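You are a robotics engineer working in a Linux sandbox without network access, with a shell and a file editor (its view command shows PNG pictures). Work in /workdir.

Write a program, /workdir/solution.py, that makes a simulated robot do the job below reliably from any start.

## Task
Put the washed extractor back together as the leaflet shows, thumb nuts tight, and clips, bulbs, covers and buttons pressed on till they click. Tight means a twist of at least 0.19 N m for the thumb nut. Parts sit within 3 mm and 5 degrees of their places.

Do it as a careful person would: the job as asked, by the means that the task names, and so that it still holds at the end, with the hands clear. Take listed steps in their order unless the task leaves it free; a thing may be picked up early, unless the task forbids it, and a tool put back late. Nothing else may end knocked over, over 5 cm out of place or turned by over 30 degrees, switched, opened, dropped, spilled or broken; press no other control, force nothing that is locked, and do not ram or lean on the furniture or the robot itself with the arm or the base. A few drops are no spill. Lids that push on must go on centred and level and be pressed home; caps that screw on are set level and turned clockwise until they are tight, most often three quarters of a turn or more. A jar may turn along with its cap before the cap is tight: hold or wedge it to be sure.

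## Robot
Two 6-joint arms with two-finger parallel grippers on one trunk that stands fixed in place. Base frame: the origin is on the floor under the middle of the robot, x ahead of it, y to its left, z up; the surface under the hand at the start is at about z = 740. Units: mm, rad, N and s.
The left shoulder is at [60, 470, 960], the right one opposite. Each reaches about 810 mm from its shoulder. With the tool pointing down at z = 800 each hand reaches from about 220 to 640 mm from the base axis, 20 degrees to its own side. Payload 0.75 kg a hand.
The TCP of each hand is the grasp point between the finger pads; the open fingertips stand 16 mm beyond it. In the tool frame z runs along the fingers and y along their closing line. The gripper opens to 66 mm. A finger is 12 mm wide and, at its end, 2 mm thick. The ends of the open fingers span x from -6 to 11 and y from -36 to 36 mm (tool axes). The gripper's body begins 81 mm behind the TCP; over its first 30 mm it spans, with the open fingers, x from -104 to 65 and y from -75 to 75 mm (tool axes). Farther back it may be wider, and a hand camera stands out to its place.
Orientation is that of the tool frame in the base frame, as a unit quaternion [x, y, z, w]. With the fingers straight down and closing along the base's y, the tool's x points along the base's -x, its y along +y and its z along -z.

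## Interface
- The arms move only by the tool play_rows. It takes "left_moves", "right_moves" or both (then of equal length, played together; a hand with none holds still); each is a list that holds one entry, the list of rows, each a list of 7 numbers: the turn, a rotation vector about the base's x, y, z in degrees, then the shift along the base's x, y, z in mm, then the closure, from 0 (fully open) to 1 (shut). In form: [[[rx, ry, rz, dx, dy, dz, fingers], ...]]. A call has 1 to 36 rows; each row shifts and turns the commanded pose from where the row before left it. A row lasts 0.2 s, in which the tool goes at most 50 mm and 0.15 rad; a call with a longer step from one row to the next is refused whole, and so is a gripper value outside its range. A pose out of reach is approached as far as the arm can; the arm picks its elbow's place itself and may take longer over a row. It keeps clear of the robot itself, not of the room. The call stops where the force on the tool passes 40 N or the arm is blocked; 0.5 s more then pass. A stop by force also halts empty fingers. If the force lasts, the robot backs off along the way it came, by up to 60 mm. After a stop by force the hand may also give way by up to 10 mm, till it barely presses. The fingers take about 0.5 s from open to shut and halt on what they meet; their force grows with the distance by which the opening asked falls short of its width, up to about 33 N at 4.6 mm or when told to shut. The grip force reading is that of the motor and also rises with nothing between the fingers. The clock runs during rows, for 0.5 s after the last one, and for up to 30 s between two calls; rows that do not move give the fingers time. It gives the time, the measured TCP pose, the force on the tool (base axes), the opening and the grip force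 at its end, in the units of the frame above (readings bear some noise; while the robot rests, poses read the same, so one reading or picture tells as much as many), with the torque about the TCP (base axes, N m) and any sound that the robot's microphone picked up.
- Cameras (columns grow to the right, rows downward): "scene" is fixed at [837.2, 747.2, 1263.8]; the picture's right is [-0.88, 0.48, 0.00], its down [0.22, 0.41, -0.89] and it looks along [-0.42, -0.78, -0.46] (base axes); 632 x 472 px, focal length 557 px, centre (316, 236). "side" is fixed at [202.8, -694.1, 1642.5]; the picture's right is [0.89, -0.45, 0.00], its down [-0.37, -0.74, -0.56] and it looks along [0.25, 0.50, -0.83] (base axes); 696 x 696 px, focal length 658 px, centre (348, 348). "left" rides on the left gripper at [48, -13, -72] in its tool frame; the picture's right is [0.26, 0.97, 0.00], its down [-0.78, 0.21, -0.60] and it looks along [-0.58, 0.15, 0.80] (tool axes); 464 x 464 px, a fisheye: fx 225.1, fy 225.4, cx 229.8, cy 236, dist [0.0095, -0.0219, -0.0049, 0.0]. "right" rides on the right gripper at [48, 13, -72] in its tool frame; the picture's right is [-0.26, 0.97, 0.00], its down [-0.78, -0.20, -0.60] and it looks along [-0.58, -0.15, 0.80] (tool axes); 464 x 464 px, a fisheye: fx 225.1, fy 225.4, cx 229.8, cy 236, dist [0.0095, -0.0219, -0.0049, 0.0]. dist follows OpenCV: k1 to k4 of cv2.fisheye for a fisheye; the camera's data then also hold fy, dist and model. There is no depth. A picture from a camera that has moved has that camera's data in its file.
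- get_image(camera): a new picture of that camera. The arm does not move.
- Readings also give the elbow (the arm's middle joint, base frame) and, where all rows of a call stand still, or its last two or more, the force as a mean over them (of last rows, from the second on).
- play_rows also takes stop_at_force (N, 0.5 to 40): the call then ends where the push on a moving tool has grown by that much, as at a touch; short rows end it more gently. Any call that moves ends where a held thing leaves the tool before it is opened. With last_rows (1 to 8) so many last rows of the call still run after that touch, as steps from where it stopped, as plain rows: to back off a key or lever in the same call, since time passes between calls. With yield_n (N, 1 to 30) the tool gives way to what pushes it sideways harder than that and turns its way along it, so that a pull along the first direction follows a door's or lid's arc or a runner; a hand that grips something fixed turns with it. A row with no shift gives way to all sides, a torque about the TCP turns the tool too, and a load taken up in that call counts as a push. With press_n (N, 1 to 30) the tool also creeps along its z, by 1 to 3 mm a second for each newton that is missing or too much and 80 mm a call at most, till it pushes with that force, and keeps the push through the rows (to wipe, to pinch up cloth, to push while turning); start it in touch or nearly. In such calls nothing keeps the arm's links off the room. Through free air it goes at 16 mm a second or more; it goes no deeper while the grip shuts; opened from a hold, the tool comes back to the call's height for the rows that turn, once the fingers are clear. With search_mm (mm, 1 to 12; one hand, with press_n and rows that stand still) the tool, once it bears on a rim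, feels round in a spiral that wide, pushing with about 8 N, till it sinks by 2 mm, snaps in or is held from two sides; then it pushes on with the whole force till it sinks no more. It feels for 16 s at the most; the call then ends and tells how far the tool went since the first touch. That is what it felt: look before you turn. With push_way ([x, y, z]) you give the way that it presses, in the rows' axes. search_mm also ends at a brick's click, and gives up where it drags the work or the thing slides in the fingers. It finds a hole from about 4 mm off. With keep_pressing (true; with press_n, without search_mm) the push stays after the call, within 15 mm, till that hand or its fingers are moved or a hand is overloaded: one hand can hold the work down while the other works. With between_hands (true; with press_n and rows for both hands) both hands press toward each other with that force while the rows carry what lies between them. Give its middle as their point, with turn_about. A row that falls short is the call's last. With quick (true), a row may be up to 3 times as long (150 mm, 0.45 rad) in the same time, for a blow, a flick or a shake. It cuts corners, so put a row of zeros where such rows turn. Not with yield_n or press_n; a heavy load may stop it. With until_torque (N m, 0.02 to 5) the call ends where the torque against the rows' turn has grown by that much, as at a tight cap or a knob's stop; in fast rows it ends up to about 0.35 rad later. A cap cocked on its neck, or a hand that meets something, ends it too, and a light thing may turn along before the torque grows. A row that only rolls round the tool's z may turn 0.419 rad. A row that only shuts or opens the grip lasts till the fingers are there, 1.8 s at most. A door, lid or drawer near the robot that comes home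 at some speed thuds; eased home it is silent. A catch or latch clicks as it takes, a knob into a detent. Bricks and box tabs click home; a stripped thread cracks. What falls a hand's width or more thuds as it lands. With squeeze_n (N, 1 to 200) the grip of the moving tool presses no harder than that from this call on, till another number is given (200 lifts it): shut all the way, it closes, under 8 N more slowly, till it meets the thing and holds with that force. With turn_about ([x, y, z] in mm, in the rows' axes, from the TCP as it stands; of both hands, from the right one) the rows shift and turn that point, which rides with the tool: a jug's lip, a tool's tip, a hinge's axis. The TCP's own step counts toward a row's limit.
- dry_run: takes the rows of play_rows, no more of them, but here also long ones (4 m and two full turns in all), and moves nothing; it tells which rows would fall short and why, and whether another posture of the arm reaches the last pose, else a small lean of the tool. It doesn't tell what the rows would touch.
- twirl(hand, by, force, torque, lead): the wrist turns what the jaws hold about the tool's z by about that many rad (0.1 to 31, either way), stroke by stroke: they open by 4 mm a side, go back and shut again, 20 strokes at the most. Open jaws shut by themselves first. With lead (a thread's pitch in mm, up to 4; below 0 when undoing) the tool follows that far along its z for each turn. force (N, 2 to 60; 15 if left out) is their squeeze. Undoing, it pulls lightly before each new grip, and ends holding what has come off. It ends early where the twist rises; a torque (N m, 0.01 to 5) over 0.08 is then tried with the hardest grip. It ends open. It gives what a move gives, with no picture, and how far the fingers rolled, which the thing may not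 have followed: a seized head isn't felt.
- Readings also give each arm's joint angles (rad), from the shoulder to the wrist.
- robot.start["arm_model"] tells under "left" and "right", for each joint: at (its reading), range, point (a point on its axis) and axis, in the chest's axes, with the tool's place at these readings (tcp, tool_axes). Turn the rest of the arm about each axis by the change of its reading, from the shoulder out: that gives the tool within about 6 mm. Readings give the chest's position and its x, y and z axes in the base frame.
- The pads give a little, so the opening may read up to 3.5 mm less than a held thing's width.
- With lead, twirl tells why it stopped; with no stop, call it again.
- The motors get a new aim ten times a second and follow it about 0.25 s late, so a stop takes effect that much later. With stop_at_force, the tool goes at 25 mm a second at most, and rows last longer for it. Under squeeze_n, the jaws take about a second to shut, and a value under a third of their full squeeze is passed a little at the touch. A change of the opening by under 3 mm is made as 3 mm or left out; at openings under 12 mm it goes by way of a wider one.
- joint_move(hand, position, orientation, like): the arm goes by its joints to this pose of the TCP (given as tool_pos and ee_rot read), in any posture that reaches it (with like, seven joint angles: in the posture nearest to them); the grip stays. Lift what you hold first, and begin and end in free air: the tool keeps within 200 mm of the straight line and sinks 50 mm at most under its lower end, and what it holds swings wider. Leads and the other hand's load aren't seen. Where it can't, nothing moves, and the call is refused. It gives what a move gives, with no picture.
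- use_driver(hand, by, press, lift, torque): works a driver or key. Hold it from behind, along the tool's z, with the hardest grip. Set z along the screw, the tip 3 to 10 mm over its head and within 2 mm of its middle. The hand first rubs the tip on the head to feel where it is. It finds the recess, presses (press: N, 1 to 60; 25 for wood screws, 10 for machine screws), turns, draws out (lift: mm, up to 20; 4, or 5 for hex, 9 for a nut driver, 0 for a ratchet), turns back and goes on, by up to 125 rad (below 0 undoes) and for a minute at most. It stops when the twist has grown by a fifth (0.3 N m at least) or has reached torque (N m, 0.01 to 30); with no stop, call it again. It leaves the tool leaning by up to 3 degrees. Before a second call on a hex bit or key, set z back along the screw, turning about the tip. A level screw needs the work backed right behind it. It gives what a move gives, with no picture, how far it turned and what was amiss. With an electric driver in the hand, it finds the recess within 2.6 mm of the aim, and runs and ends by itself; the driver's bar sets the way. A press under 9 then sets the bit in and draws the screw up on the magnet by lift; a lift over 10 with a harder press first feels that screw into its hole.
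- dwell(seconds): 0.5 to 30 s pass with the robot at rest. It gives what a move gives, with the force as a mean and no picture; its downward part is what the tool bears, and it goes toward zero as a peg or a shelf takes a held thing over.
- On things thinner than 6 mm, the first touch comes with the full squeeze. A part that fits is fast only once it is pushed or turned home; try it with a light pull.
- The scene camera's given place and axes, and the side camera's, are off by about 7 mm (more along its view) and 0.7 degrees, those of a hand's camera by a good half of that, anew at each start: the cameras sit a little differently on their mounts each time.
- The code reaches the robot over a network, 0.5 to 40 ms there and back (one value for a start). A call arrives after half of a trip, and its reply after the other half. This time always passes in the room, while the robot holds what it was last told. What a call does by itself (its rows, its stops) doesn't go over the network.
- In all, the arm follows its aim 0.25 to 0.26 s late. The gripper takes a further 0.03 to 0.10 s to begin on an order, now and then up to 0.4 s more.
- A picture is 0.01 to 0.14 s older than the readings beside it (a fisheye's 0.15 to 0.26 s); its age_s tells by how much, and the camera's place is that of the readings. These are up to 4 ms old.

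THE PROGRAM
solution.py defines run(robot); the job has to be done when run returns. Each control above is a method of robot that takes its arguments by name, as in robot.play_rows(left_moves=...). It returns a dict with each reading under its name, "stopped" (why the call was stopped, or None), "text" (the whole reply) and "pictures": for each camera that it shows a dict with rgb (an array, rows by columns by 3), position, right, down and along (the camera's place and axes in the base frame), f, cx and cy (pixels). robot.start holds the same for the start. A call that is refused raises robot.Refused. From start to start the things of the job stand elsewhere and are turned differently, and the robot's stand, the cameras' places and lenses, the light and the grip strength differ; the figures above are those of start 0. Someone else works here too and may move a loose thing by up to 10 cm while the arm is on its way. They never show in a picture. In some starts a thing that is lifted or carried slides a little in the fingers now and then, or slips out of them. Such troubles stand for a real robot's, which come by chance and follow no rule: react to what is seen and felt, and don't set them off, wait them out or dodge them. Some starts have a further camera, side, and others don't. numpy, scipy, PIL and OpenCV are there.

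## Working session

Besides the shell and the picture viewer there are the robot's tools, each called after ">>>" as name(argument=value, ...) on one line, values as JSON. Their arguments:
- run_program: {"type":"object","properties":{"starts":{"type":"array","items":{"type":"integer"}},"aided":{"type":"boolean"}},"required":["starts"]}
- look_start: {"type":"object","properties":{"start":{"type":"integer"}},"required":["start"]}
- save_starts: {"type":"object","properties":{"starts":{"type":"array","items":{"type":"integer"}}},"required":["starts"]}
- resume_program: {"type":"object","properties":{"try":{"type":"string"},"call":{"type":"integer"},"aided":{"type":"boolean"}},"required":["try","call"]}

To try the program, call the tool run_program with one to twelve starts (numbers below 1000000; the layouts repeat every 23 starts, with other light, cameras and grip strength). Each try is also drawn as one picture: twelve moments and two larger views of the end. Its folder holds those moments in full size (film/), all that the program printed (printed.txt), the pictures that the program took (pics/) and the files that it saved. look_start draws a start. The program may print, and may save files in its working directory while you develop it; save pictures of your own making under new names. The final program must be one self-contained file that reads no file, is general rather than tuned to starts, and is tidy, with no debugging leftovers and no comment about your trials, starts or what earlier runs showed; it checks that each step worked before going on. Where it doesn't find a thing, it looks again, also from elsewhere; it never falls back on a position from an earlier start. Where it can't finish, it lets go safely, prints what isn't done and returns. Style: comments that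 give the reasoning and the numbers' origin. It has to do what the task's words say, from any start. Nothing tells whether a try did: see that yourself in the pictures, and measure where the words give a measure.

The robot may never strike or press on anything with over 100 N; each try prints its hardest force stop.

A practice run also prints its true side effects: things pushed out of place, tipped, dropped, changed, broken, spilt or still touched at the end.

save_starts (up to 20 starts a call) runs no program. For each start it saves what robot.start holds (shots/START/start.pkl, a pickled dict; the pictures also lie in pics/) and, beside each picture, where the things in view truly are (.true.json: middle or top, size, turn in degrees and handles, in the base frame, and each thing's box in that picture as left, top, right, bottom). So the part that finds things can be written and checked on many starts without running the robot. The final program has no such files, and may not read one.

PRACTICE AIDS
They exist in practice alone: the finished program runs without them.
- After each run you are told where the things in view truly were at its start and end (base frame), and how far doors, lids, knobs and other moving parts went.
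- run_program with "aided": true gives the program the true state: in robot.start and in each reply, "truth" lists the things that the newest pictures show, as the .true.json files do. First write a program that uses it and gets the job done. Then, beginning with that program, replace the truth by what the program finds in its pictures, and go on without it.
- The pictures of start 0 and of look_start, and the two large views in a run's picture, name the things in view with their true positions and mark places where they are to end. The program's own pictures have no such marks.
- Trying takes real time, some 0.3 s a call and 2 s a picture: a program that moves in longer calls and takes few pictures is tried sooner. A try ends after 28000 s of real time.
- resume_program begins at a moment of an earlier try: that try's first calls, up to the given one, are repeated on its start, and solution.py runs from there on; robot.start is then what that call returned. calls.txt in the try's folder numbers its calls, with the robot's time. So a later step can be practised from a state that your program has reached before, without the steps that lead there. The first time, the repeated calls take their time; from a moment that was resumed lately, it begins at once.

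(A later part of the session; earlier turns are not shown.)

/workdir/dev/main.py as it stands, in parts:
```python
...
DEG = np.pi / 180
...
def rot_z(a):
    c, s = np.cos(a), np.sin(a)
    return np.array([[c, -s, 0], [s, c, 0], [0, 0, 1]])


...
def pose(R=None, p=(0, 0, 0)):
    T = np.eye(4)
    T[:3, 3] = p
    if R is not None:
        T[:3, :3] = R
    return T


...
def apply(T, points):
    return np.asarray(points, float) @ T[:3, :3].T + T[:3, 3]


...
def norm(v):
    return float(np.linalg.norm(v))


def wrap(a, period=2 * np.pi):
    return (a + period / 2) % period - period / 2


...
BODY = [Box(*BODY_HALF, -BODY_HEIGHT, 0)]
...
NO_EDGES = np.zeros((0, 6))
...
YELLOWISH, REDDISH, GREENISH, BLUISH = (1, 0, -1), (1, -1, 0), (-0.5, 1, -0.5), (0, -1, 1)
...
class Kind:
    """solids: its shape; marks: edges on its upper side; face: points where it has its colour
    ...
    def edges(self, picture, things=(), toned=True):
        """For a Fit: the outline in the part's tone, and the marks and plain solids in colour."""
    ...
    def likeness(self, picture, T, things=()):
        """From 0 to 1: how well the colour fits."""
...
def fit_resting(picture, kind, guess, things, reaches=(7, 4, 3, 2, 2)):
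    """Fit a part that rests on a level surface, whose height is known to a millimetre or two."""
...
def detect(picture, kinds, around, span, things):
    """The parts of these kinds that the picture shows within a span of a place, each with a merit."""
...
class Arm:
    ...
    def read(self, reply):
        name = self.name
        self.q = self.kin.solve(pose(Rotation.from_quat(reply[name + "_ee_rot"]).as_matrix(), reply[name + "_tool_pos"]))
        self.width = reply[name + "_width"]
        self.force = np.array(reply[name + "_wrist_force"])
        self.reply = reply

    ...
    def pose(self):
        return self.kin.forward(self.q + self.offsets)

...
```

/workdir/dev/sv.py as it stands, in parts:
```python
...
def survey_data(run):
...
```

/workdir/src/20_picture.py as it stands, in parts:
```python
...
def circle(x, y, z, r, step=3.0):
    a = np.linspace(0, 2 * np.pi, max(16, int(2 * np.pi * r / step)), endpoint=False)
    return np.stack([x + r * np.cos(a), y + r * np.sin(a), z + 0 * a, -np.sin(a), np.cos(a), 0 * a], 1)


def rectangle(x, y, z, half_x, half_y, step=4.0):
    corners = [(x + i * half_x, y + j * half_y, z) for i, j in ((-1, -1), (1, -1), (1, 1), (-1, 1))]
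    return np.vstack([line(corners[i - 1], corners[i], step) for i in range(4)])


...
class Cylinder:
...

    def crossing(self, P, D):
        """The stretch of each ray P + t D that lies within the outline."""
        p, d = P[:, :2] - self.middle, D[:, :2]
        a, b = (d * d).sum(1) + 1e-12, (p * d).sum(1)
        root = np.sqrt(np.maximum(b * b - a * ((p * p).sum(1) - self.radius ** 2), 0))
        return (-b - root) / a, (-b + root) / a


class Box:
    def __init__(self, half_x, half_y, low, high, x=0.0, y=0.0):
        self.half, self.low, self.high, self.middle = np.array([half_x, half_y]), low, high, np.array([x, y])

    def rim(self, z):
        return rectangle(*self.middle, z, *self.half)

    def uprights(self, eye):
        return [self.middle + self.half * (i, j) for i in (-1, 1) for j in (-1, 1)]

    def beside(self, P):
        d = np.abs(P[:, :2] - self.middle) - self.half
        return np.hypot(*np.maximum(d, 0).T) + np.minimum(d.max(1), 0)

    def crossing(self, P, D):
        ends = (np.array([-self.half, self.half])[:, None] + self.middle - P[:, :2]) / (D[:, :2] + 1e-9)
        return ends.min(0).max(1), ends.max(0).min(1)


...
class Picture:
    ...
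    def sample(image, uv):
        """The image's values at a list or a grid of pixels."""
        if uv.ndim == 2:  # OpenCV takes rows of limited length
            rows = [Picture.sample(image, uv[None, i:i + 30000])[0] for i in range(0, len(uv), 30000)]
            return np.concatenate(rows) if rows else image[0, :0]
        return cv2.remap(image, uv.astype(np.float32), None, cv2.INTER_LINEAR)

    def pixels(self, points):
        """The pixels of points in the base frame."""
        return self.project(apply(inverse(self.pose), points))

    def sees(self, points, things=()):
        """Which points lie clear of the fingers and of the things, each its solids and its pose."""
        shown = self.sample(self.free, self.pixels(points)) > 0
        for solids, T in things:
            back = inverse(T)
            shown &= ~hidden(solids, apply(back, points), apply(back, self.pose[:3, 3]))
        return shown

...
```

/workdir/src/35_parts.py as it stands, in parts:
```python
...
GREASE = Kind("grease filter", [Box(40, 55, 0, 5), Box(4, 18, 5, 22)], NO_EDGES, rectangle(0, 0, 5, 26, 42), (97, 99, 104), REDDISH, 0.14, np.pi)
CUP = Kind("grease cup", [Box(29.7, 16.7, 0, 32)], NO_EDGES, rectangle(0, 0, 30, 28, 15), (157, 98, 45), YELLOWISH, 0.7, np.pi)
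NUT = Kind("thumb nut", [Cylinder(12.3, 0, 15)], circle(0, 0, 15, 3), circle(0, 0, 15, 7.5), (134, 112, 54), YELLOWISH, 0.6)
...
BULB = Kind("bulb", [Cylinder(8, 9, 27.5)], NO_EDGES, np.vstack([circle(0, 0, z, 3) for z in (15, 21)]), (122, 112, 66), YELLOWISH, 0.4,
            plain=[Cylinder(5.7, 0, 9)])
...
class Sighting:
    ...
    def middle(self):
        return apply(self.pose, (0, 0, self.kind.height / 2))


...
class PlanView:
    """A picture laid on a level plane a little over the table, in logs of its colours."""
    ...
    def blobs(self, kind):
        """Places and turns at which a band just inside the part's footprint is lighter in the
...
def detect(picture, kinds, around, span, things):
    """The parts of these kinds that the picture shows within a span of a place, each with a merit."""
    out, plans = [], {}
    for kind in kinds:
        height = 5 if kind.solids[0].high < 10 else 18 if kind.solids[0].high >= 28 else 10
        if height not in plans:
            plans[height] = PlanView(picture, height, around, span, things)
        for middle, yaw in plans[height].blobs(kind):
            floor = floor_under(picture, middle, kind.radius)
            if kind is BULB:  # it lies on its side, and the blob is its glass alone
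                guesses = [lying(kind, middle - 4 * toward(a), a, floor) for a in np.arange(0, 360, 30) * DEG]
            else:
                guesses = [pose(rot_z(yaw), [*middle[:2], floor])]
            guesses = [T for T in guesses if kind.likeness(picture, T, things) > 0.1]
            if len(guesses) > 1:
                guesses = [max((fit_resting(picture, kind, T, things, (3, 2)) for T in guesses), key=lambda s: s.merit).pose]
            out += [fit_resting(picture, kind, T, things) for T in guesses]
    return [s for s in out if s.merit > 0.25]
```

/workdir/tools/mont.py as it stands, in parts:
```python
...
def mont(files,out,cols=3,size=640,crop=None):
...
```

```bash
cd /workdir; cat solution.py dev/rec.py dev/sv.py dev/det.py dev/calib.py tools/build.sh tools/mont.py
```

```text
import os; os.environ['OPENBLAS_NUM_THREADS']='1'
import sys; sys.path.insert(0,'/workdir/dev')
from main import *
from rec import Rec
import pickle
np.set_printoptions(precision=1,suppress=True,linewidth=200)
def run(robot):
    cv2.setNumThreads(1)
    robot=Rec(robot,True); arms=[Arm(robot,h) for h in('left','right')]; T={}
    body=locate_body(arms,robot)
    pics,body,views,fingers=survey(arms,body)
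    r=np.array([gap(inverse(M),inverse(body)@p.pose) for a,p,M in views])
    print(len(views),[sum(a is b for b,_,_ in views) for a in arms],body[:3,3],round(yaw_of(body)/DEG,1),np.sqrt((r**2).mean(0))/[1,1,1,DEG/10,DEG/10,DEG/10],[round(f.support,2) for f in fingers.values()],robot.t)
    pickle.dump((body,{a.name:(a.offsets,a.mount) for a in arms}),open('cal.pkl','wb'))
import pickle,time,numpy as np
class Rec:
    """logging proxy: replies (without pixels) go to log.pkl, one pickle per call"""
    def __init__(s,robot,echo=False):
        s.r=robot; s.start=robot.start; s.Refused=robot.Refused; s.f=open('log.pkl','wb'); s.n=0; s.echo=echo; s.truth=robot.start.get('truth'); s.t=0; s.tag=''
        pickle.dump(('start',{},robot.start,''),s.f)
    def __getattr__(s,name):
        def call(**kw):
            r=getattr(s.r,name)(**kw); s.n+=1; s.t=r.get('time_s',s.t)
            if r.get('truth'): s.truth=r['truth']
            pickle.dump((name,kw,{k:v for k,v in r.items() if k!="text" or name!="get_image"},s.tag),s.f); s.f.flush()
            if name!='get_image':
                ex=[l for l in r['text'].split('\n') if not l.startswith(('time_s','left_','right_','chest','left joints','right joints'))]
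                if ex and s.echo: print(f'   [{s.n} {name} t={s.t}]',' | '.join(ex))
            return r
        return call
def load(d):
    f=open(f'/workdir/runs/{d}/log.pkl','rb'); o=[]
    while True:
        try: o.append(pickle.load(f))
        except EOFError: return o
class Replay:
    """gives the logged replies in order, whatever is asked"""
    def __init__(s,run):
        s.L=load(run); s.start=s.L[0][2]; s.i=0; s.Refused=RuntimeError; s.tag=''
    def __getattr__(s,name):
        def call(**kw):
            s.i+=1
            while s.L[s.i][0]!=name: s.i+=1
            return s.L[s.i][2]
        return call
    def things(s):
        out={}
        for n,kw,r,t in s.L[:s.i+1]:
            for t in r.get('truth') or []: out[(t['name'],tuple(t['centre']))]=t
        return list(out.values())
import sys; sys.path.insert(0,'/workdir/dev')
from calib import *
from mont import mont
from truth import truth
def survey_data(run):
    st,arms,pics=replay(run); body,c=pickle.load(open(f'/workdir/runs/{run}/cal.pkl','rb'))
    for h,a in arms.items(): a.offsets,a.mount=c[h]
    pics=[p.arm.develop(p) for p in pics[:32]]
    for a in arms.values(): a.cast=colour_cast([p for p in pics if p.arm is a][4:9],body)
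    pics=[p.arm.develop(p) for p in pics]
    T={}
    for n,kw,r,t in load(run):
        for t in r.get('truth') or []: T[(t['name'],tuple(t['centre']))]=t
    for t in truth(int(run.split('start')[1])%23): T[(t['name'],tuple(t['centre']))]=t
    return arms,pics,body,list(T.values())
import sys; sys.path.insert(0,'/workdir/dev')
from sv import *
cv2.setNumThreads(1)
N={'impeller':'fan impeller','guard':'fan guard','clip':'filter clip','bulb':'plug-in bulb'}
for run in sys.argv[1:]:
    arms,pics,body,T=survey_data(run); t=time.time()
    leaf=find_leaflet(pics,body); things=[(BODY,body),(LEAFLET,leaf)]; t1=time.time(); g=Ground(pics,things); t2=time.time()
    S=[s for p in pics for s in look_at_all(p,COUNTS,things)]; F=pool(S,COUNTS)
    miss=[(t['name'],t['centre'][:2]) for t in T if 'extr' not in t['name'] and not any(t['name'].startswith(N.get(s.kind.name,s.kind.name)) and norm(s.middle[:2]-t['centre'][:2])<14 for s in F)]
    print(run,len(F),'miss',miss,'low',[(s.kind.name,round(float(s.merit),2)) for s in F if s.merit<.55],[h.round().tolist() for h,_ in g.trays],f'{t1-t:.1f} {t2-t1:.1f} {time.time()-t2:.1f}s')
    pickle.dump((body,leaf,g,[(s.kind.name,s.pose) for s in F]),open(f'/workdir/runs/{run}/scene.pkl','wb'))
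    G=level_grid((180,-760),(860,760),745,2.); best=np.full(G.shape[:2],1e9); im=np.zeros(G.shape,np.uint8)
    for p in pics:
        uv=p.pixels(G); d=G-p.pose[:3,3]; c=np.linalg.norm(d,axis=2)**2/-d[...,2]; c[p.sample(p.free,uv)==0]=1e9; m=c<best; best[m]=c[m]; im[m]=p.sample(p.raw,uv)[m]
    im=im[...,::-1].copy()
    def dots(P,col):
        for u in ((P[:,:2]-[180,-760])/2).round().astype(int): cv2.circle(im,tuple(u),0,col,-1)
    for s in F: dots(apply(s.pose,s.kind.rims[:,:3]),(0,0,255))
    dots(apply(leaf,line((0,-200,0),(0,200,0),2)[:,:3]),(255,0,255)); dots(g.flat_spots(20),(255,0,0))
    for h,P in g.trays: dots(apply(P,rectangle(0,0,0,*h)[:,:3]),(0,255,255))
    cv2.imwrite(f'/workdir/runs/{run}/map.png',im[::-1])
import os; os.environ['OPENBLAS_NUM_THREADS']='1'
import sys,pickle,time; sys.path.insert(0,'/workdir/dev'); sys.path.insert(0,'/workdir/tools')
from main import *
from rec import load
from scipy.optimize import least_squares
np.set_printoptions(precision=2,suppress=True,linewidth=200)
def dark(p):
    g=cv2.GaussianBlur(p.raw.max(2),(0,0),1.5); m=(g<62).astype(np.uint8)
    m=cv2.morphologyEx(m,cv2.MORPH_OPEN,np.ones((3,3)))
    n,l,st,_=cv2.connectedComponentsWithStats(m); big=np.isin(l,[i for i in range(1,n) if st[i,4]>3000])
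    p.free&=1-cv2.dilate(big.astype(np.uint8),np.ones((7,7)))
class Fake:
    def __init__(s,st): s.start=st
def replay(run):
    L=load(run); st=L[0][2]; arms={h:Arm(Fake(st),h) for h in('left','right')}; pics=[]
    for n,kw,rep,t in L[1:]:
        if n=='get_image':
            h=kw['camera']
            if h in arms:
                a=arms[h]; p=Picture(rep['pictures'][h]); p.q=a.kin.solve(p.given@inverse(a.given_mount)); p.width=a.width; p.arm=a; p.tag=t; p.qr=a.q; pics.append(p)
        else:
            for a in arms.values(): a.read(rep)
    return st,arms,pics
def solve(arms,views,B):
    A=list(arms.values())
    def setp(x):
        for i,a in enumerate(A): a.offsets=x[12*i:12*i+6]*DEG; a.mount=a.given_mount@small(x[12*i+6:12*i+12]*[1,1,1,DEG,DEG,DEG])
        return pose(rot_z(yaw_of(B)+x[27]*DEG),[*(B[:2,3]+x[24:26]),792.3+x[26]])
    def res(x,raw=False):
        b=setp(x); r=[gap(inverse(M),inverse(b)@p.arm.kin.forward(p.q+p.arm.offsets)@p.arm.mount)/([.6]*3+[.15*DEG]*3) for p,M in views]
        if raw: return np.array(r)*([.6]*3+[.15]*3)
        return np.r_[np.ravel(r),x/np.r_[[1,1,1,2.5,2.5,2.5,4,4,4,.4,.4,.4]*2,50,50,2,10]]
    o=least_squares(res,np.zeros(28),loss='soft_l1',f_scale=2); r=res(o.x,True)
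    return setp(o.x),o.x,r,np.sqrt(np.diag(np.linalg.inv(o.jac.T@o.jac)))
if __name__=='__main__':
  for run in('005_start10','005_start3'):
    st,arms,pics=replay(run); b=[t for t in st['truth'] if 'extractor' in t['name']][0]; B=pose(rot_z(b['yaw']*DEG),[*b['centre'][:2],792.3]); views=[]
    for p in pics:
        if p.tag=='cal':
            dark(p); f=search_body(p,[B]); print(f'{f.support:.2f}/{f.count}',end=' ')
            if f.support>.7: views.append((p,inverse(p.pose)@f.pose))
    t=time.time(); B,x,r,sd=solve(arms,views,B); print('\n',b['centre'],b['yaw'],B[:3,3],yaw_of(B)/DEG,time.time()-t); print(x[:24].reshape(2,12)); print(sd[:24].reshape(2,12)); print(np.sqrt((r**2).mean(0)))
    for a in arms.values(): print(a.given_mount[:3,3],a.mount[:3,3])
    pickle.dump((B,{h:(a.offsets,a.mount) for h,a in arms.items()}),open(f'runs/{run}/cal.pkl','wb'))
#!/bin/bash
cd /workdir; cat src/*.py > dev/main.py; python3 -c "import sys; sys.path.insert(0,'dev'); import main"
import cv2,numpy as np,sys,os
def mont(files,out,cols=3,size=640,crop=None):
    t=[]
    for f in files:
        im=cv2.imread(f) if isinstance(f,str) else f
        if crop: im=im[crop[1]:crop[3],crop[0]:crop[2]]
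        im=cv2.resize(im,(size,int(size*im.shape[0]/im.shape[1])),interpolation=cv2.INTER_CUBIC)
        if isinstance(f,str): cv2.putText(im,os.path.basename(f)[:-4],(5,20),0,.6,(0,0,255),2)
        t.append(im)
    h=max(a.shape[0] for a in t)
    t=[np.pad(a,((0,h-a.shape[0]),(0,0),(0,0))) for a in t]
    while len(t)%cols: t.append(np.zeros_like(t[0]))
    cv2.imwrite(out,np.vstack([np.hstack(t[i:i+cols]) for i in range(0,len(t),cols)]))
if __name__=='__main__':
    mont(sys.argv[4:],sys.argv[1],int(sys.argv[2]),int(sys.argv[3]))
```

View /workdir/start0/pics/000_side.png

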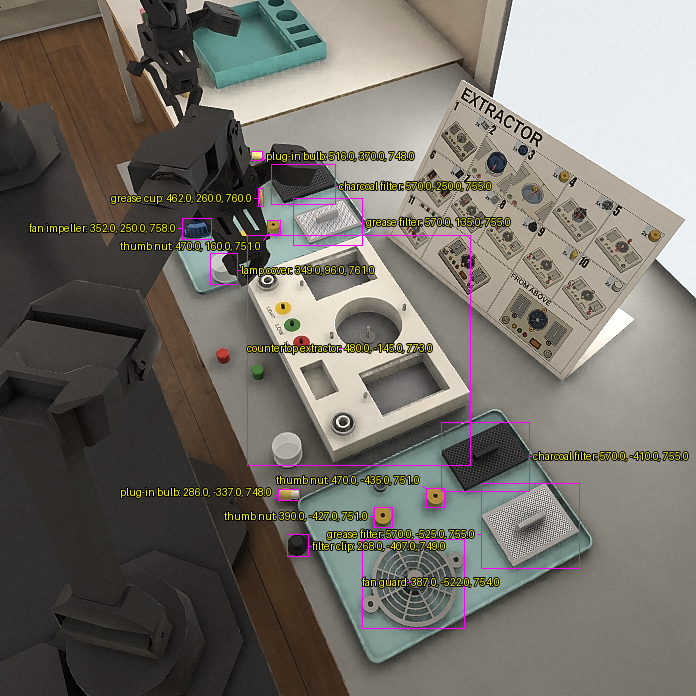

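```bash
cd /workdir; cat tools/truth.py; python3 -c "
import json,glob
f=sorted(glob.glob('shots/0/pics/*side*.true.json')+glob.glob('shots/0/*side*.true.json'))
print(f)
print(open(f[0]).read()[:2500])
"; ls runs/007_start0 runs/007_start0/film; cat runs/007_start0/printed.txt | head -20
```

```text
import json,glob,sys
def truth(s):
    out={}
    for f in glob.glob(f'/workdir/shots/{s}/pics/*.true.json'):
        for t in json.load(open(f))['things']:
            out[(t['name'],tuple(t['centre']))]=t
    return sorted(out.values(),key=lambda t:(t['name'],t['centre'][1]))
if __name__=='__main__':
    for s in sys.argv[1:]:
        print('--',s,[f.split('_')[-1][:-4] for f in glob.glob(f'/workdir/shots/{s}/pics/*.png')])
        for t in truth(s): print('  ',t['name'],t['centre'],t['size'],t['yaw'],t['tilt'],t['foot_top_z'],{k:v for k,v in t.items() if k not in('name','centre','size','yaw','tilt','foot_top_z','box')})
['shots/0/pics/000_side.true.json']
{"time_s": 0.0, "things": [{"name": "countertop extractor", "centre": [480.0, -145.0, 773.0], "size": [360.0, 226.0, 66.0], "yaw": -91.0, "tilt": 0, "foot_top_z": [740.0, 806.0], "box": [247, 235, 470, 465]}, {"name": "fan impeller", "centre": [352.0, 250.0, 758.0], "size": [100.0, 100.0, 28.0], "yaw": -90.0, "tilt": 0, "foot_top_z": [744.0, 772.0], "box": [182, 218, 211, 239]}, {"name": "fan guard", "centre": [387.0, -522.0, 754.0], "size": [114.0, 152.0, 20.0], "yaw": -90.0, "tilt": 0, "foot_top_z": [744.0, 764.0], "box": [362, 539, 464, 628]}, {"name": "charcoal filter", "centre": [570.0, 250.0, 755.0], "size": [68.0, 110.0, 23.0], "yaw": -90.0, "tilt": 0, "foot_top_z": [744.0, 767.0], "box": [271, 164, 335, 204]}, {"name": "grease filter", "centre": [570.0, 135.0, 755.0], "size": [80.0, 110.0, 22.0], "yaw": -90.0, "tilt":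 0, "foot_top_z": [744.0, 766.0], "box": [293, 198, 362, 245]}, {"name": "charcoal filter", "centre": [570.0, -410.0, 755.0], "size": [68.0, 110.0, 23.0], "yaw": -90.0, "tilt": 0, "foot_top_z": [744.0, 767.0], "box": [441, 422, 529, 491]}, {"name": "grease filter", "centre": [570.0, -525.0, 755.0], "size": [80.0, 110.0, 22.0], "yaw": -90.0, "tilt": 0, "foot_top_z": [744.0, 766.0], "box": [481, 483, 579, 568]}, {"name": "grease cup", "centre": [462.0, 260.0, 760.0], "size": [60.0, 34.0, 32.0], "yaw": -90.0, "tilt": 0, "foot_top_z": [744.0, 776.0], "box": [258, 188, 263, 206]}, {"name": "thumb nut", "centre": [470.0, 160.0, 751.0], "size": [25.0, 25.0, 15.0], "yaw": -90.0, "tilt": 0, "foot_top_z": [744.0, 759.0], "box": [267, 220, 280, 234]}, {"name": "thumb nut", "centre": [470.0, -435.0, 751.0], "size": [25.0, 25.0, 15.0], "yaw": -90.0, "tilt": 0, "foot_top_z": [744.0, 759.0], "box": [426, 488, 444, 507]}, {"name": "thumb nut", "centre": [390.0, -427.0, 751.0], "size": [25.0, 25.0, 15.0], "yaw": -140.0, "tilt": 0, "foot_top_z": [744.0, 759.0], "box": [374, 507, 392, 527]}, {"name": "filter clip", "centre": [378.0, 376.0, 749.0], "size": [29.0, 29.0, 19.0], "yaw": 174.0, "tilt": 0, "foot_top_z": [740.0, 759.0]}, {"name": "plug-in bulb", "centre": [516.0, 370.0, 748.0], "size": [16.0, 16.0, 29.0], "yaw": 169.0, "tilt": 90, "foot_top_z": [740.0, 756.0], "box": [251, 151, 262, 160]}, {"name": "lamp cover", "centre": [349.0, 96.0, 761.0], "size": [44.0, 44.0, 35.0], "yaw": 105.0, "tilt": 0, "foot_top_z": [744.0, 779.0], "box": [210, 253, 237, 284]}, {"name": "filter clip", "centre": [268.0, -407.0, 749.0], "size": [29.0, 29.0, 19.0], "yaw":
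runs/007_start0:
cal.pkl
calls.txt
film
film.png
log.pkl
map.png
pics
printed.txt
scene.pkl
solution.py

runs/007_start0/film:
00_0s.png
01_7s.png
02_12s.png
03_19s.png
04_24s.png
05_30s.png
06_41s.png
07_48s.png
08_54s.png
09_59s.png
10_65s.png
11_69s.png
16 [6, 10] [ 485.4 -143.5  793.2] -90.8 [1.  0.6 0.9 1.5 1.2 1.6] [1.0, 1.0] 68.9
```

```bash
cd /workdir; cat > /tmp/cup.py <<'E'
import sys; sys.path.insert(0,'/workdir/dev')
from sv import *
tiles=[]
for n in range(12):
    run=f'007_start{n}'; arms,pics,body,T=survey_data(run)
    c=[t for t in T if 'cup' in t['name']]
    if not c: print(n,'no truth'); continue
    c=c[0]; P=np.array(c['centre'],float); things=[(BODY,body)]
    ps=sorted([p for p in pics if p.sees(P[None],things)[0]],key=lambda p:norm(p.pose[:3,3]-P))[:2]
    for p in ps:
        g=pose(rot_z(c['yaw']*DEG),[*P[:2],c['foot_top_z'][0]])
        s=fit_resting(p,CUP,g,things); f=Fit(p,s.pose,CUP.edges(p,things),(2,),s.pose,[1]*6)
        sp=apply(s.pose,CUP.face); col=np.median(p.sample(p.raw,p.pixels(sp)),0)/p.cast
        d=detect(p,[CUP],P,100,things)
        print(n,P[:2],round(norm(p.pose[:3,3]-P)),f'm{s.merit:.2f} sup{f.support:.2f} like{CUP.likeness(p,s.pose,things):.2f}',(300*col/col.sum()).round(),[round(x.merit,2) for x in d])
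        u=p.pixels(P[None])[0].astype(int); im=cv2.resize(np.pad(p.raw,((50,50),(50,50),(0,0)))[u[1]:u[1]+100,u[0]:u[0]+100,::-1],None,fx=2.4,fy=2.4,interpolation=cv2.INTER_CUBIC)
        for E,t in CUP.edges(p,things)(s.pose):
            if len(E):
                for q in p.pixels(apply(s.pose,E[:,:3])): cv2.circle(im,tuple(((q-u+50.5)*2.4-.5).round().astype(int)),0,(255,0,0),-1)
        tiles.append(im)
mont(tiles[:18],'v/m1.png',6,240)
E
python3 /tmp/cup.py
```

```text
0 [462. 260.] 275 m0.53 sup0.81 like0.76 [144. 101.  55.] []
0 [462. 260.] 340 m0.56 sup0.87 like0.70 [142. 102.  56.] [0.55]
1 [462. 410.] 258 m0.48 sup0.63 like0.76 [144. 101.  56.] []
1 [462. 410.] 295 m0.56 sup0.84 like1.00 [134.  88.  78.] [np.float64(0.56)]
2 [553. 444.] 220 m0.42 sup0.56 like0.83 [146. 102.  52.] [0.34]
2 [553. 444.] 232 m0.35 sup0.70 like0.87 [162. 104.  35.] []
3 [462. 310.] 289 m0.47 sup0.79 like0.70 [148.  97.  56.] [np.float64(0.47)]
3 [462. 310.] 360 m0.48 sup0.73 like0.70 [142. 103.  55.] []
4 [704. 429.] 301 m0.25 sup0.84 like0.39 [133. 102.  65.] []
4 [704. 429.] 314 m0.57 sup0.69 like0.94 [150. 100.  50.] [0.41]
5 [382. 421.] 243 m0.57 sup0.76 like0.80 [145. 103.  53.] [0.56]
5 [382. 421.] 280 m0.49 sup0.78 like0.74 [144. 100.  56.] []
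6 [539. 550.] 221 m0.56 sup0.63 like0.94 [151. 103.  47.] [0.56]
6 [539. 550.] 267 m0.51 sup0.70 like0.81 [147. 101.  52.] [np.float64(0.44)]
7 [523. 323.] 218 m0.01 sup0.67 like0.01 [113. 108.  80.] [np.float64(0.34)]
7 [523. 323.] 294 m0.33 sup0.58 like0.65 [141. 100.  59.] []
8 [519. 465.] 672 m0.59 sup1.00 like0.70 [137. 104.  59.] [np.float64(0.54)]
8 [519. 465.] 750 m0.42 sup0.79 like0.55 [138. 101.  61.] [0.51]
9 [605. 392.] 231 m0.37 sup0.61 like0.67 [141. 103.  56.] []
9 [605. 392.] 267 m0.64 sup0.86 like0.97 [141. 104.  56.] [np.float64(0.62)]
10 [512. 360.] 207 m0.45 sup0.76 like0.81 [148. 101.  51.] []
10 [512. 360.] 281 m0.39 sup0.68 like0.59 [139. 101.  60.] []
11 [478. 603.] 218 m0.54 sup0.97 like0.99 [162. 100.  38.] []
11 [478. 603.] 275 m0.41 sup0.64 like0.74 [143. 102.  55.] []
```

View /workdir/v/m1.png

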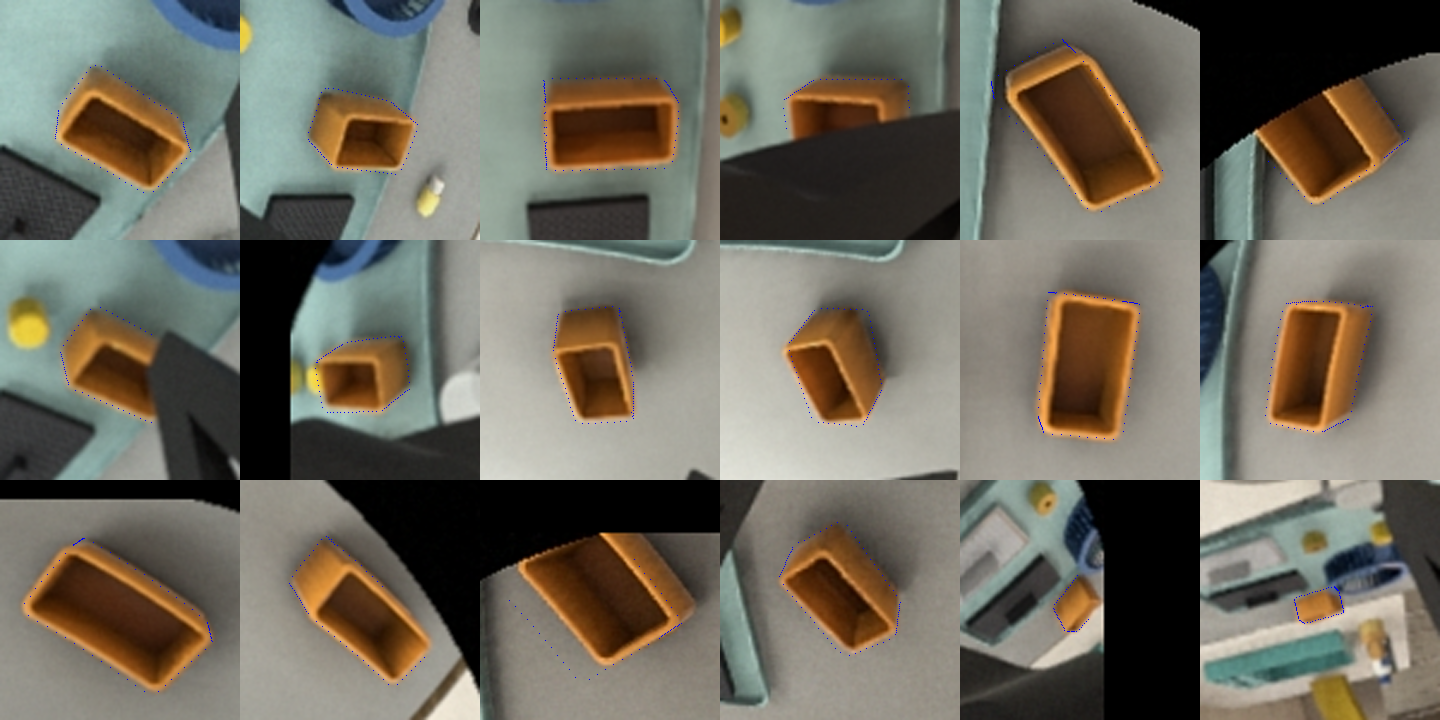

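```bash
cd /workdir; python3 - <<'E'
import re
s=open('src/20_picture.py').read()
old=s[s.index('class Box:'):s.index('    def crossing(self, P, D):\n        ends')]
new='''class Box:
    def __init__(self, half_x, half_y, low, high, x=0.0, y=0.0, corner=0.0):
        self.half, self.low, self.high, self.middle = np.array([half_x, half_y]), low, high, np.array([x, y])
        self.corner = corner  # the radius of its upright edges

    def rim(self, z):
        edges = rectangle(*self.middle, z, *self.half)
        return edges[self.beside(edges) < 0.2]

    def uprights(self, eye):
        axes = [self.middle + (self.half - self.corner) * (i, j) for i in (-1, 1) for j in (-1, 1)]
        return [u for a in axes for u in Cylinder(self.corner, 0, 0, *a).uprights(eye)] if self.corner else axes

    def beside(self, P):
        d = np.abs(P[:, :2] - self.middle) - self.half + self.corner
        return np.hypot(*np.maximum(d, 0).T) + np.minimum(d.max(1), 0) - self.corner

'''
s=s.replace(old,new)
open('src/20_picture.py','w').write(s)
E
tools/build.sh; cat > /tmp/cup2.py <<'E'
import sys; sys.path.insert(0,'/workdir/dev')
from sv import *
import main
D=[]
for n in range(12):
    run=f'007_start{n}'; arms,pics,body,T=survey_data(run)
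    c=[t for t in T if 'cup' in t['name']][0]; P=np.array(c['centre'],float); things=[(BODY,body)]
    ps=sorted([p for p in pics if p.sees(P[None],things)[0]],key=lambda p:norm(p.pose[:3,3]-P))[:2]
    D+=[(p,P,things,c) for p in ps if norm(p.pose[:3,3]-P)<400]
for hx,hy,h,cr in((29.7,16.7,32,0),(29.5,16.5,32,3),(29,16,32,3),(29.5,16.5,31,3),(30,17,32,4),(29,16,31,2)):
    K=Kind("grease cup", [Box(hx,hy, 0, h,corner=cr)], NO_EDGES, rectangle(0, 0, 30, 27, 14), (149, 100, 51), YELLOWISH, 0.45, np.pi)
    m=[fit_resting(p,K,pose(rot_z(c['yaw']*DEG),[*P[:2],c['foot_top_z'][0]]),things).merit for p,P,things,c in D]
    d=[max([s.merit for s in detect(p,[K],P,100,things)]+[0]) for p,P,things,c in D]
    print(hx,hy,h,cr,np.mean(m).round(2),np.mean(d).round(2),np.round(d,1))
E
python3 /tmp/cup2.py
```

```text
29.7 16.7 32 0 0.45 0.36 [0.  0.7 0.  0.  0.6 0.3 0.6 0.  0.6 0.4 0.6 0.5 0.3 0.6 0.4 0.  0.5 0.3 0.4 0.7 0.  0.5]
29.5 16.5 32 3 0.63 0.48 [0.  0.9 0.  0.  0.7 0.4 0.  0.8 0.8 0.3 0.7 0.8 0.3 0.9 0.6 0.  0.6 0.5 0.6 0.8 0.  0.8]
29 16 32 3 0.71 0.5 [0.  0.9 0.  0.3 0.5 0.6 0.  0.8 0.8 0.  0.7 0.  0.5 0.9 0.8 0.  0.9 0.8 0.5 0.8 0.3 0.9]
29.5 16.5 31 3 0.68 0.5 [0.  0.9 0.  0.  0.8 0.4 0.  0.8 0.8 0.4 0.6 0.8 0.5 0.7 0.5 0.  0.7 0.8 0.5 0.8 0.  0.9]
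30 17 32 4 0.45 0.33 [0.  0.6 0.  0.  0.7 0.4 0.5 0.  0.7 0.3 0.5 0.5 0.4 0.5 0.4 0.  0.6 0.3 0.4 0.  0.  0.4]
29 16 31 2 0.72 0.52 [0.  1.  0.  0.4 0.4 0.4 0.  0.8 0.8 0.5 0.7 0.  0.6 0.8 0.6 0.  0.8 0.8 0.5 0.8 0.5 0.9]
```

```bash
cd /workdir; python3 - <<'E'
s=open('src/35_parts.py').read()
s=s.replace('''CUP = Kind("grease cup", [Box(29.7, 16.7, 0, 32)], NO_EDGES, rectangle(0, 0, 30, 28, 15), (157, 98, 45), YELLOWISH, 0.7, np.pi)''',
'''CUP = Kind("grease cup", [Box(29.2, 16.2, 0, 31.5, corner=2.5)], NO_EDGES, rectangle(0, 0, 30, 27, 14), (150, 100, 50), YELLOWISH, 0.6, np.pi)''')
s=s.replace('''            else:
                guesses = [pose(rot_z(yaw), [*middle[:2], floor])]
''','''            else:  # the cup is so tall that its blob tells little of its turn
                guesses = [pose(rot_z(yaw + a * DEG), [*middle[:2], floor]) for a in range(0, 180, 30 if kind is CUP else 180)]
''')
s=s.replace("fit_resting(picture, kind, T, things, (3, 2)) for T in guesses","fit_resting(picture, kind, T, things, (3, 2) if kind is BULB else (9, 5, 2)) for T in guesses")
open('src/35_parts.py','w').write(s)
E
tools/build.sh; sed -i 's/^for hx,hy,h,cr in.*/for hx,hy,h,cr in((0,0,0,0),):/; s/^    K=Kind.*/    K=CUP/' /tmp/cup2.py; cat >> /tmp/cup2.py <<'E'
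for p,P,things,c in D:
    b=PlanView(p,18,P,100,things).blobs(CUP); print([((m-P)[:2].round().tolist(),round(wrap(y-c['yaw']*DEG,np.pi)/DEG)) for m,y in b[:2]],end=' | ')
E
python3 /tmp/cup2.py
```

```text
0 0 0 0 0.72 0.74 [1.  0.9 0.7 0.3 0.5 0.5 0.9 0.8 0.9 0.9 0.7 0.9 0.6 0.8 0.6 1.  0.9 0.8 0.6 0.8 0.4 0.9]
[([10.0, 8.0], 0), ([-18.0, -95.0], 70)] | [([12.0, 20.0], 0), ([10.0, -5.0], -20)] | [([5.0, 5.0], 0), ([-28.0, -100.0], -80)] | [([-2.0, -5.0], 10), ([-42.0, -100.0], 10)] | [([5.0, 2.0], 1)] | [([5.0, -5.0], 1), ([5.0, 12.0], -79)] | [([8.0, 0.0], -10), ([-2.0, 18.0], 80)] | [([12.0, -20.0], 0), ([10.0, 8.0], 20)] | [([18.0, 0.0], -2)] | [([20.0, -10.0], -2), ([-8.0, -8.0], -72)] | [([2.0, 2.0], -4)] | [([2.0, -8.0], -4)] | [([5.0, 2.0], -4)] | [([8.0, 12.0], -4), ([-5.0, 28.0], 86)] | [([-8.0, 0.0], 5)] | [([0.0, 0.0], 5)] | [([10.0, 5.0], 3)] | [([10.0, 12.0], 3), ([5.0, -5.0], -7)] | [([-2.0, 0.0], 0)] | [([10.0, 2.0], 0), ([-32.0, -75.0], -10)] | [([0.0, 8.0], 3), ([-2.0, 20.0], -87)] | [([2.0, 2.0], 3)] | 
```

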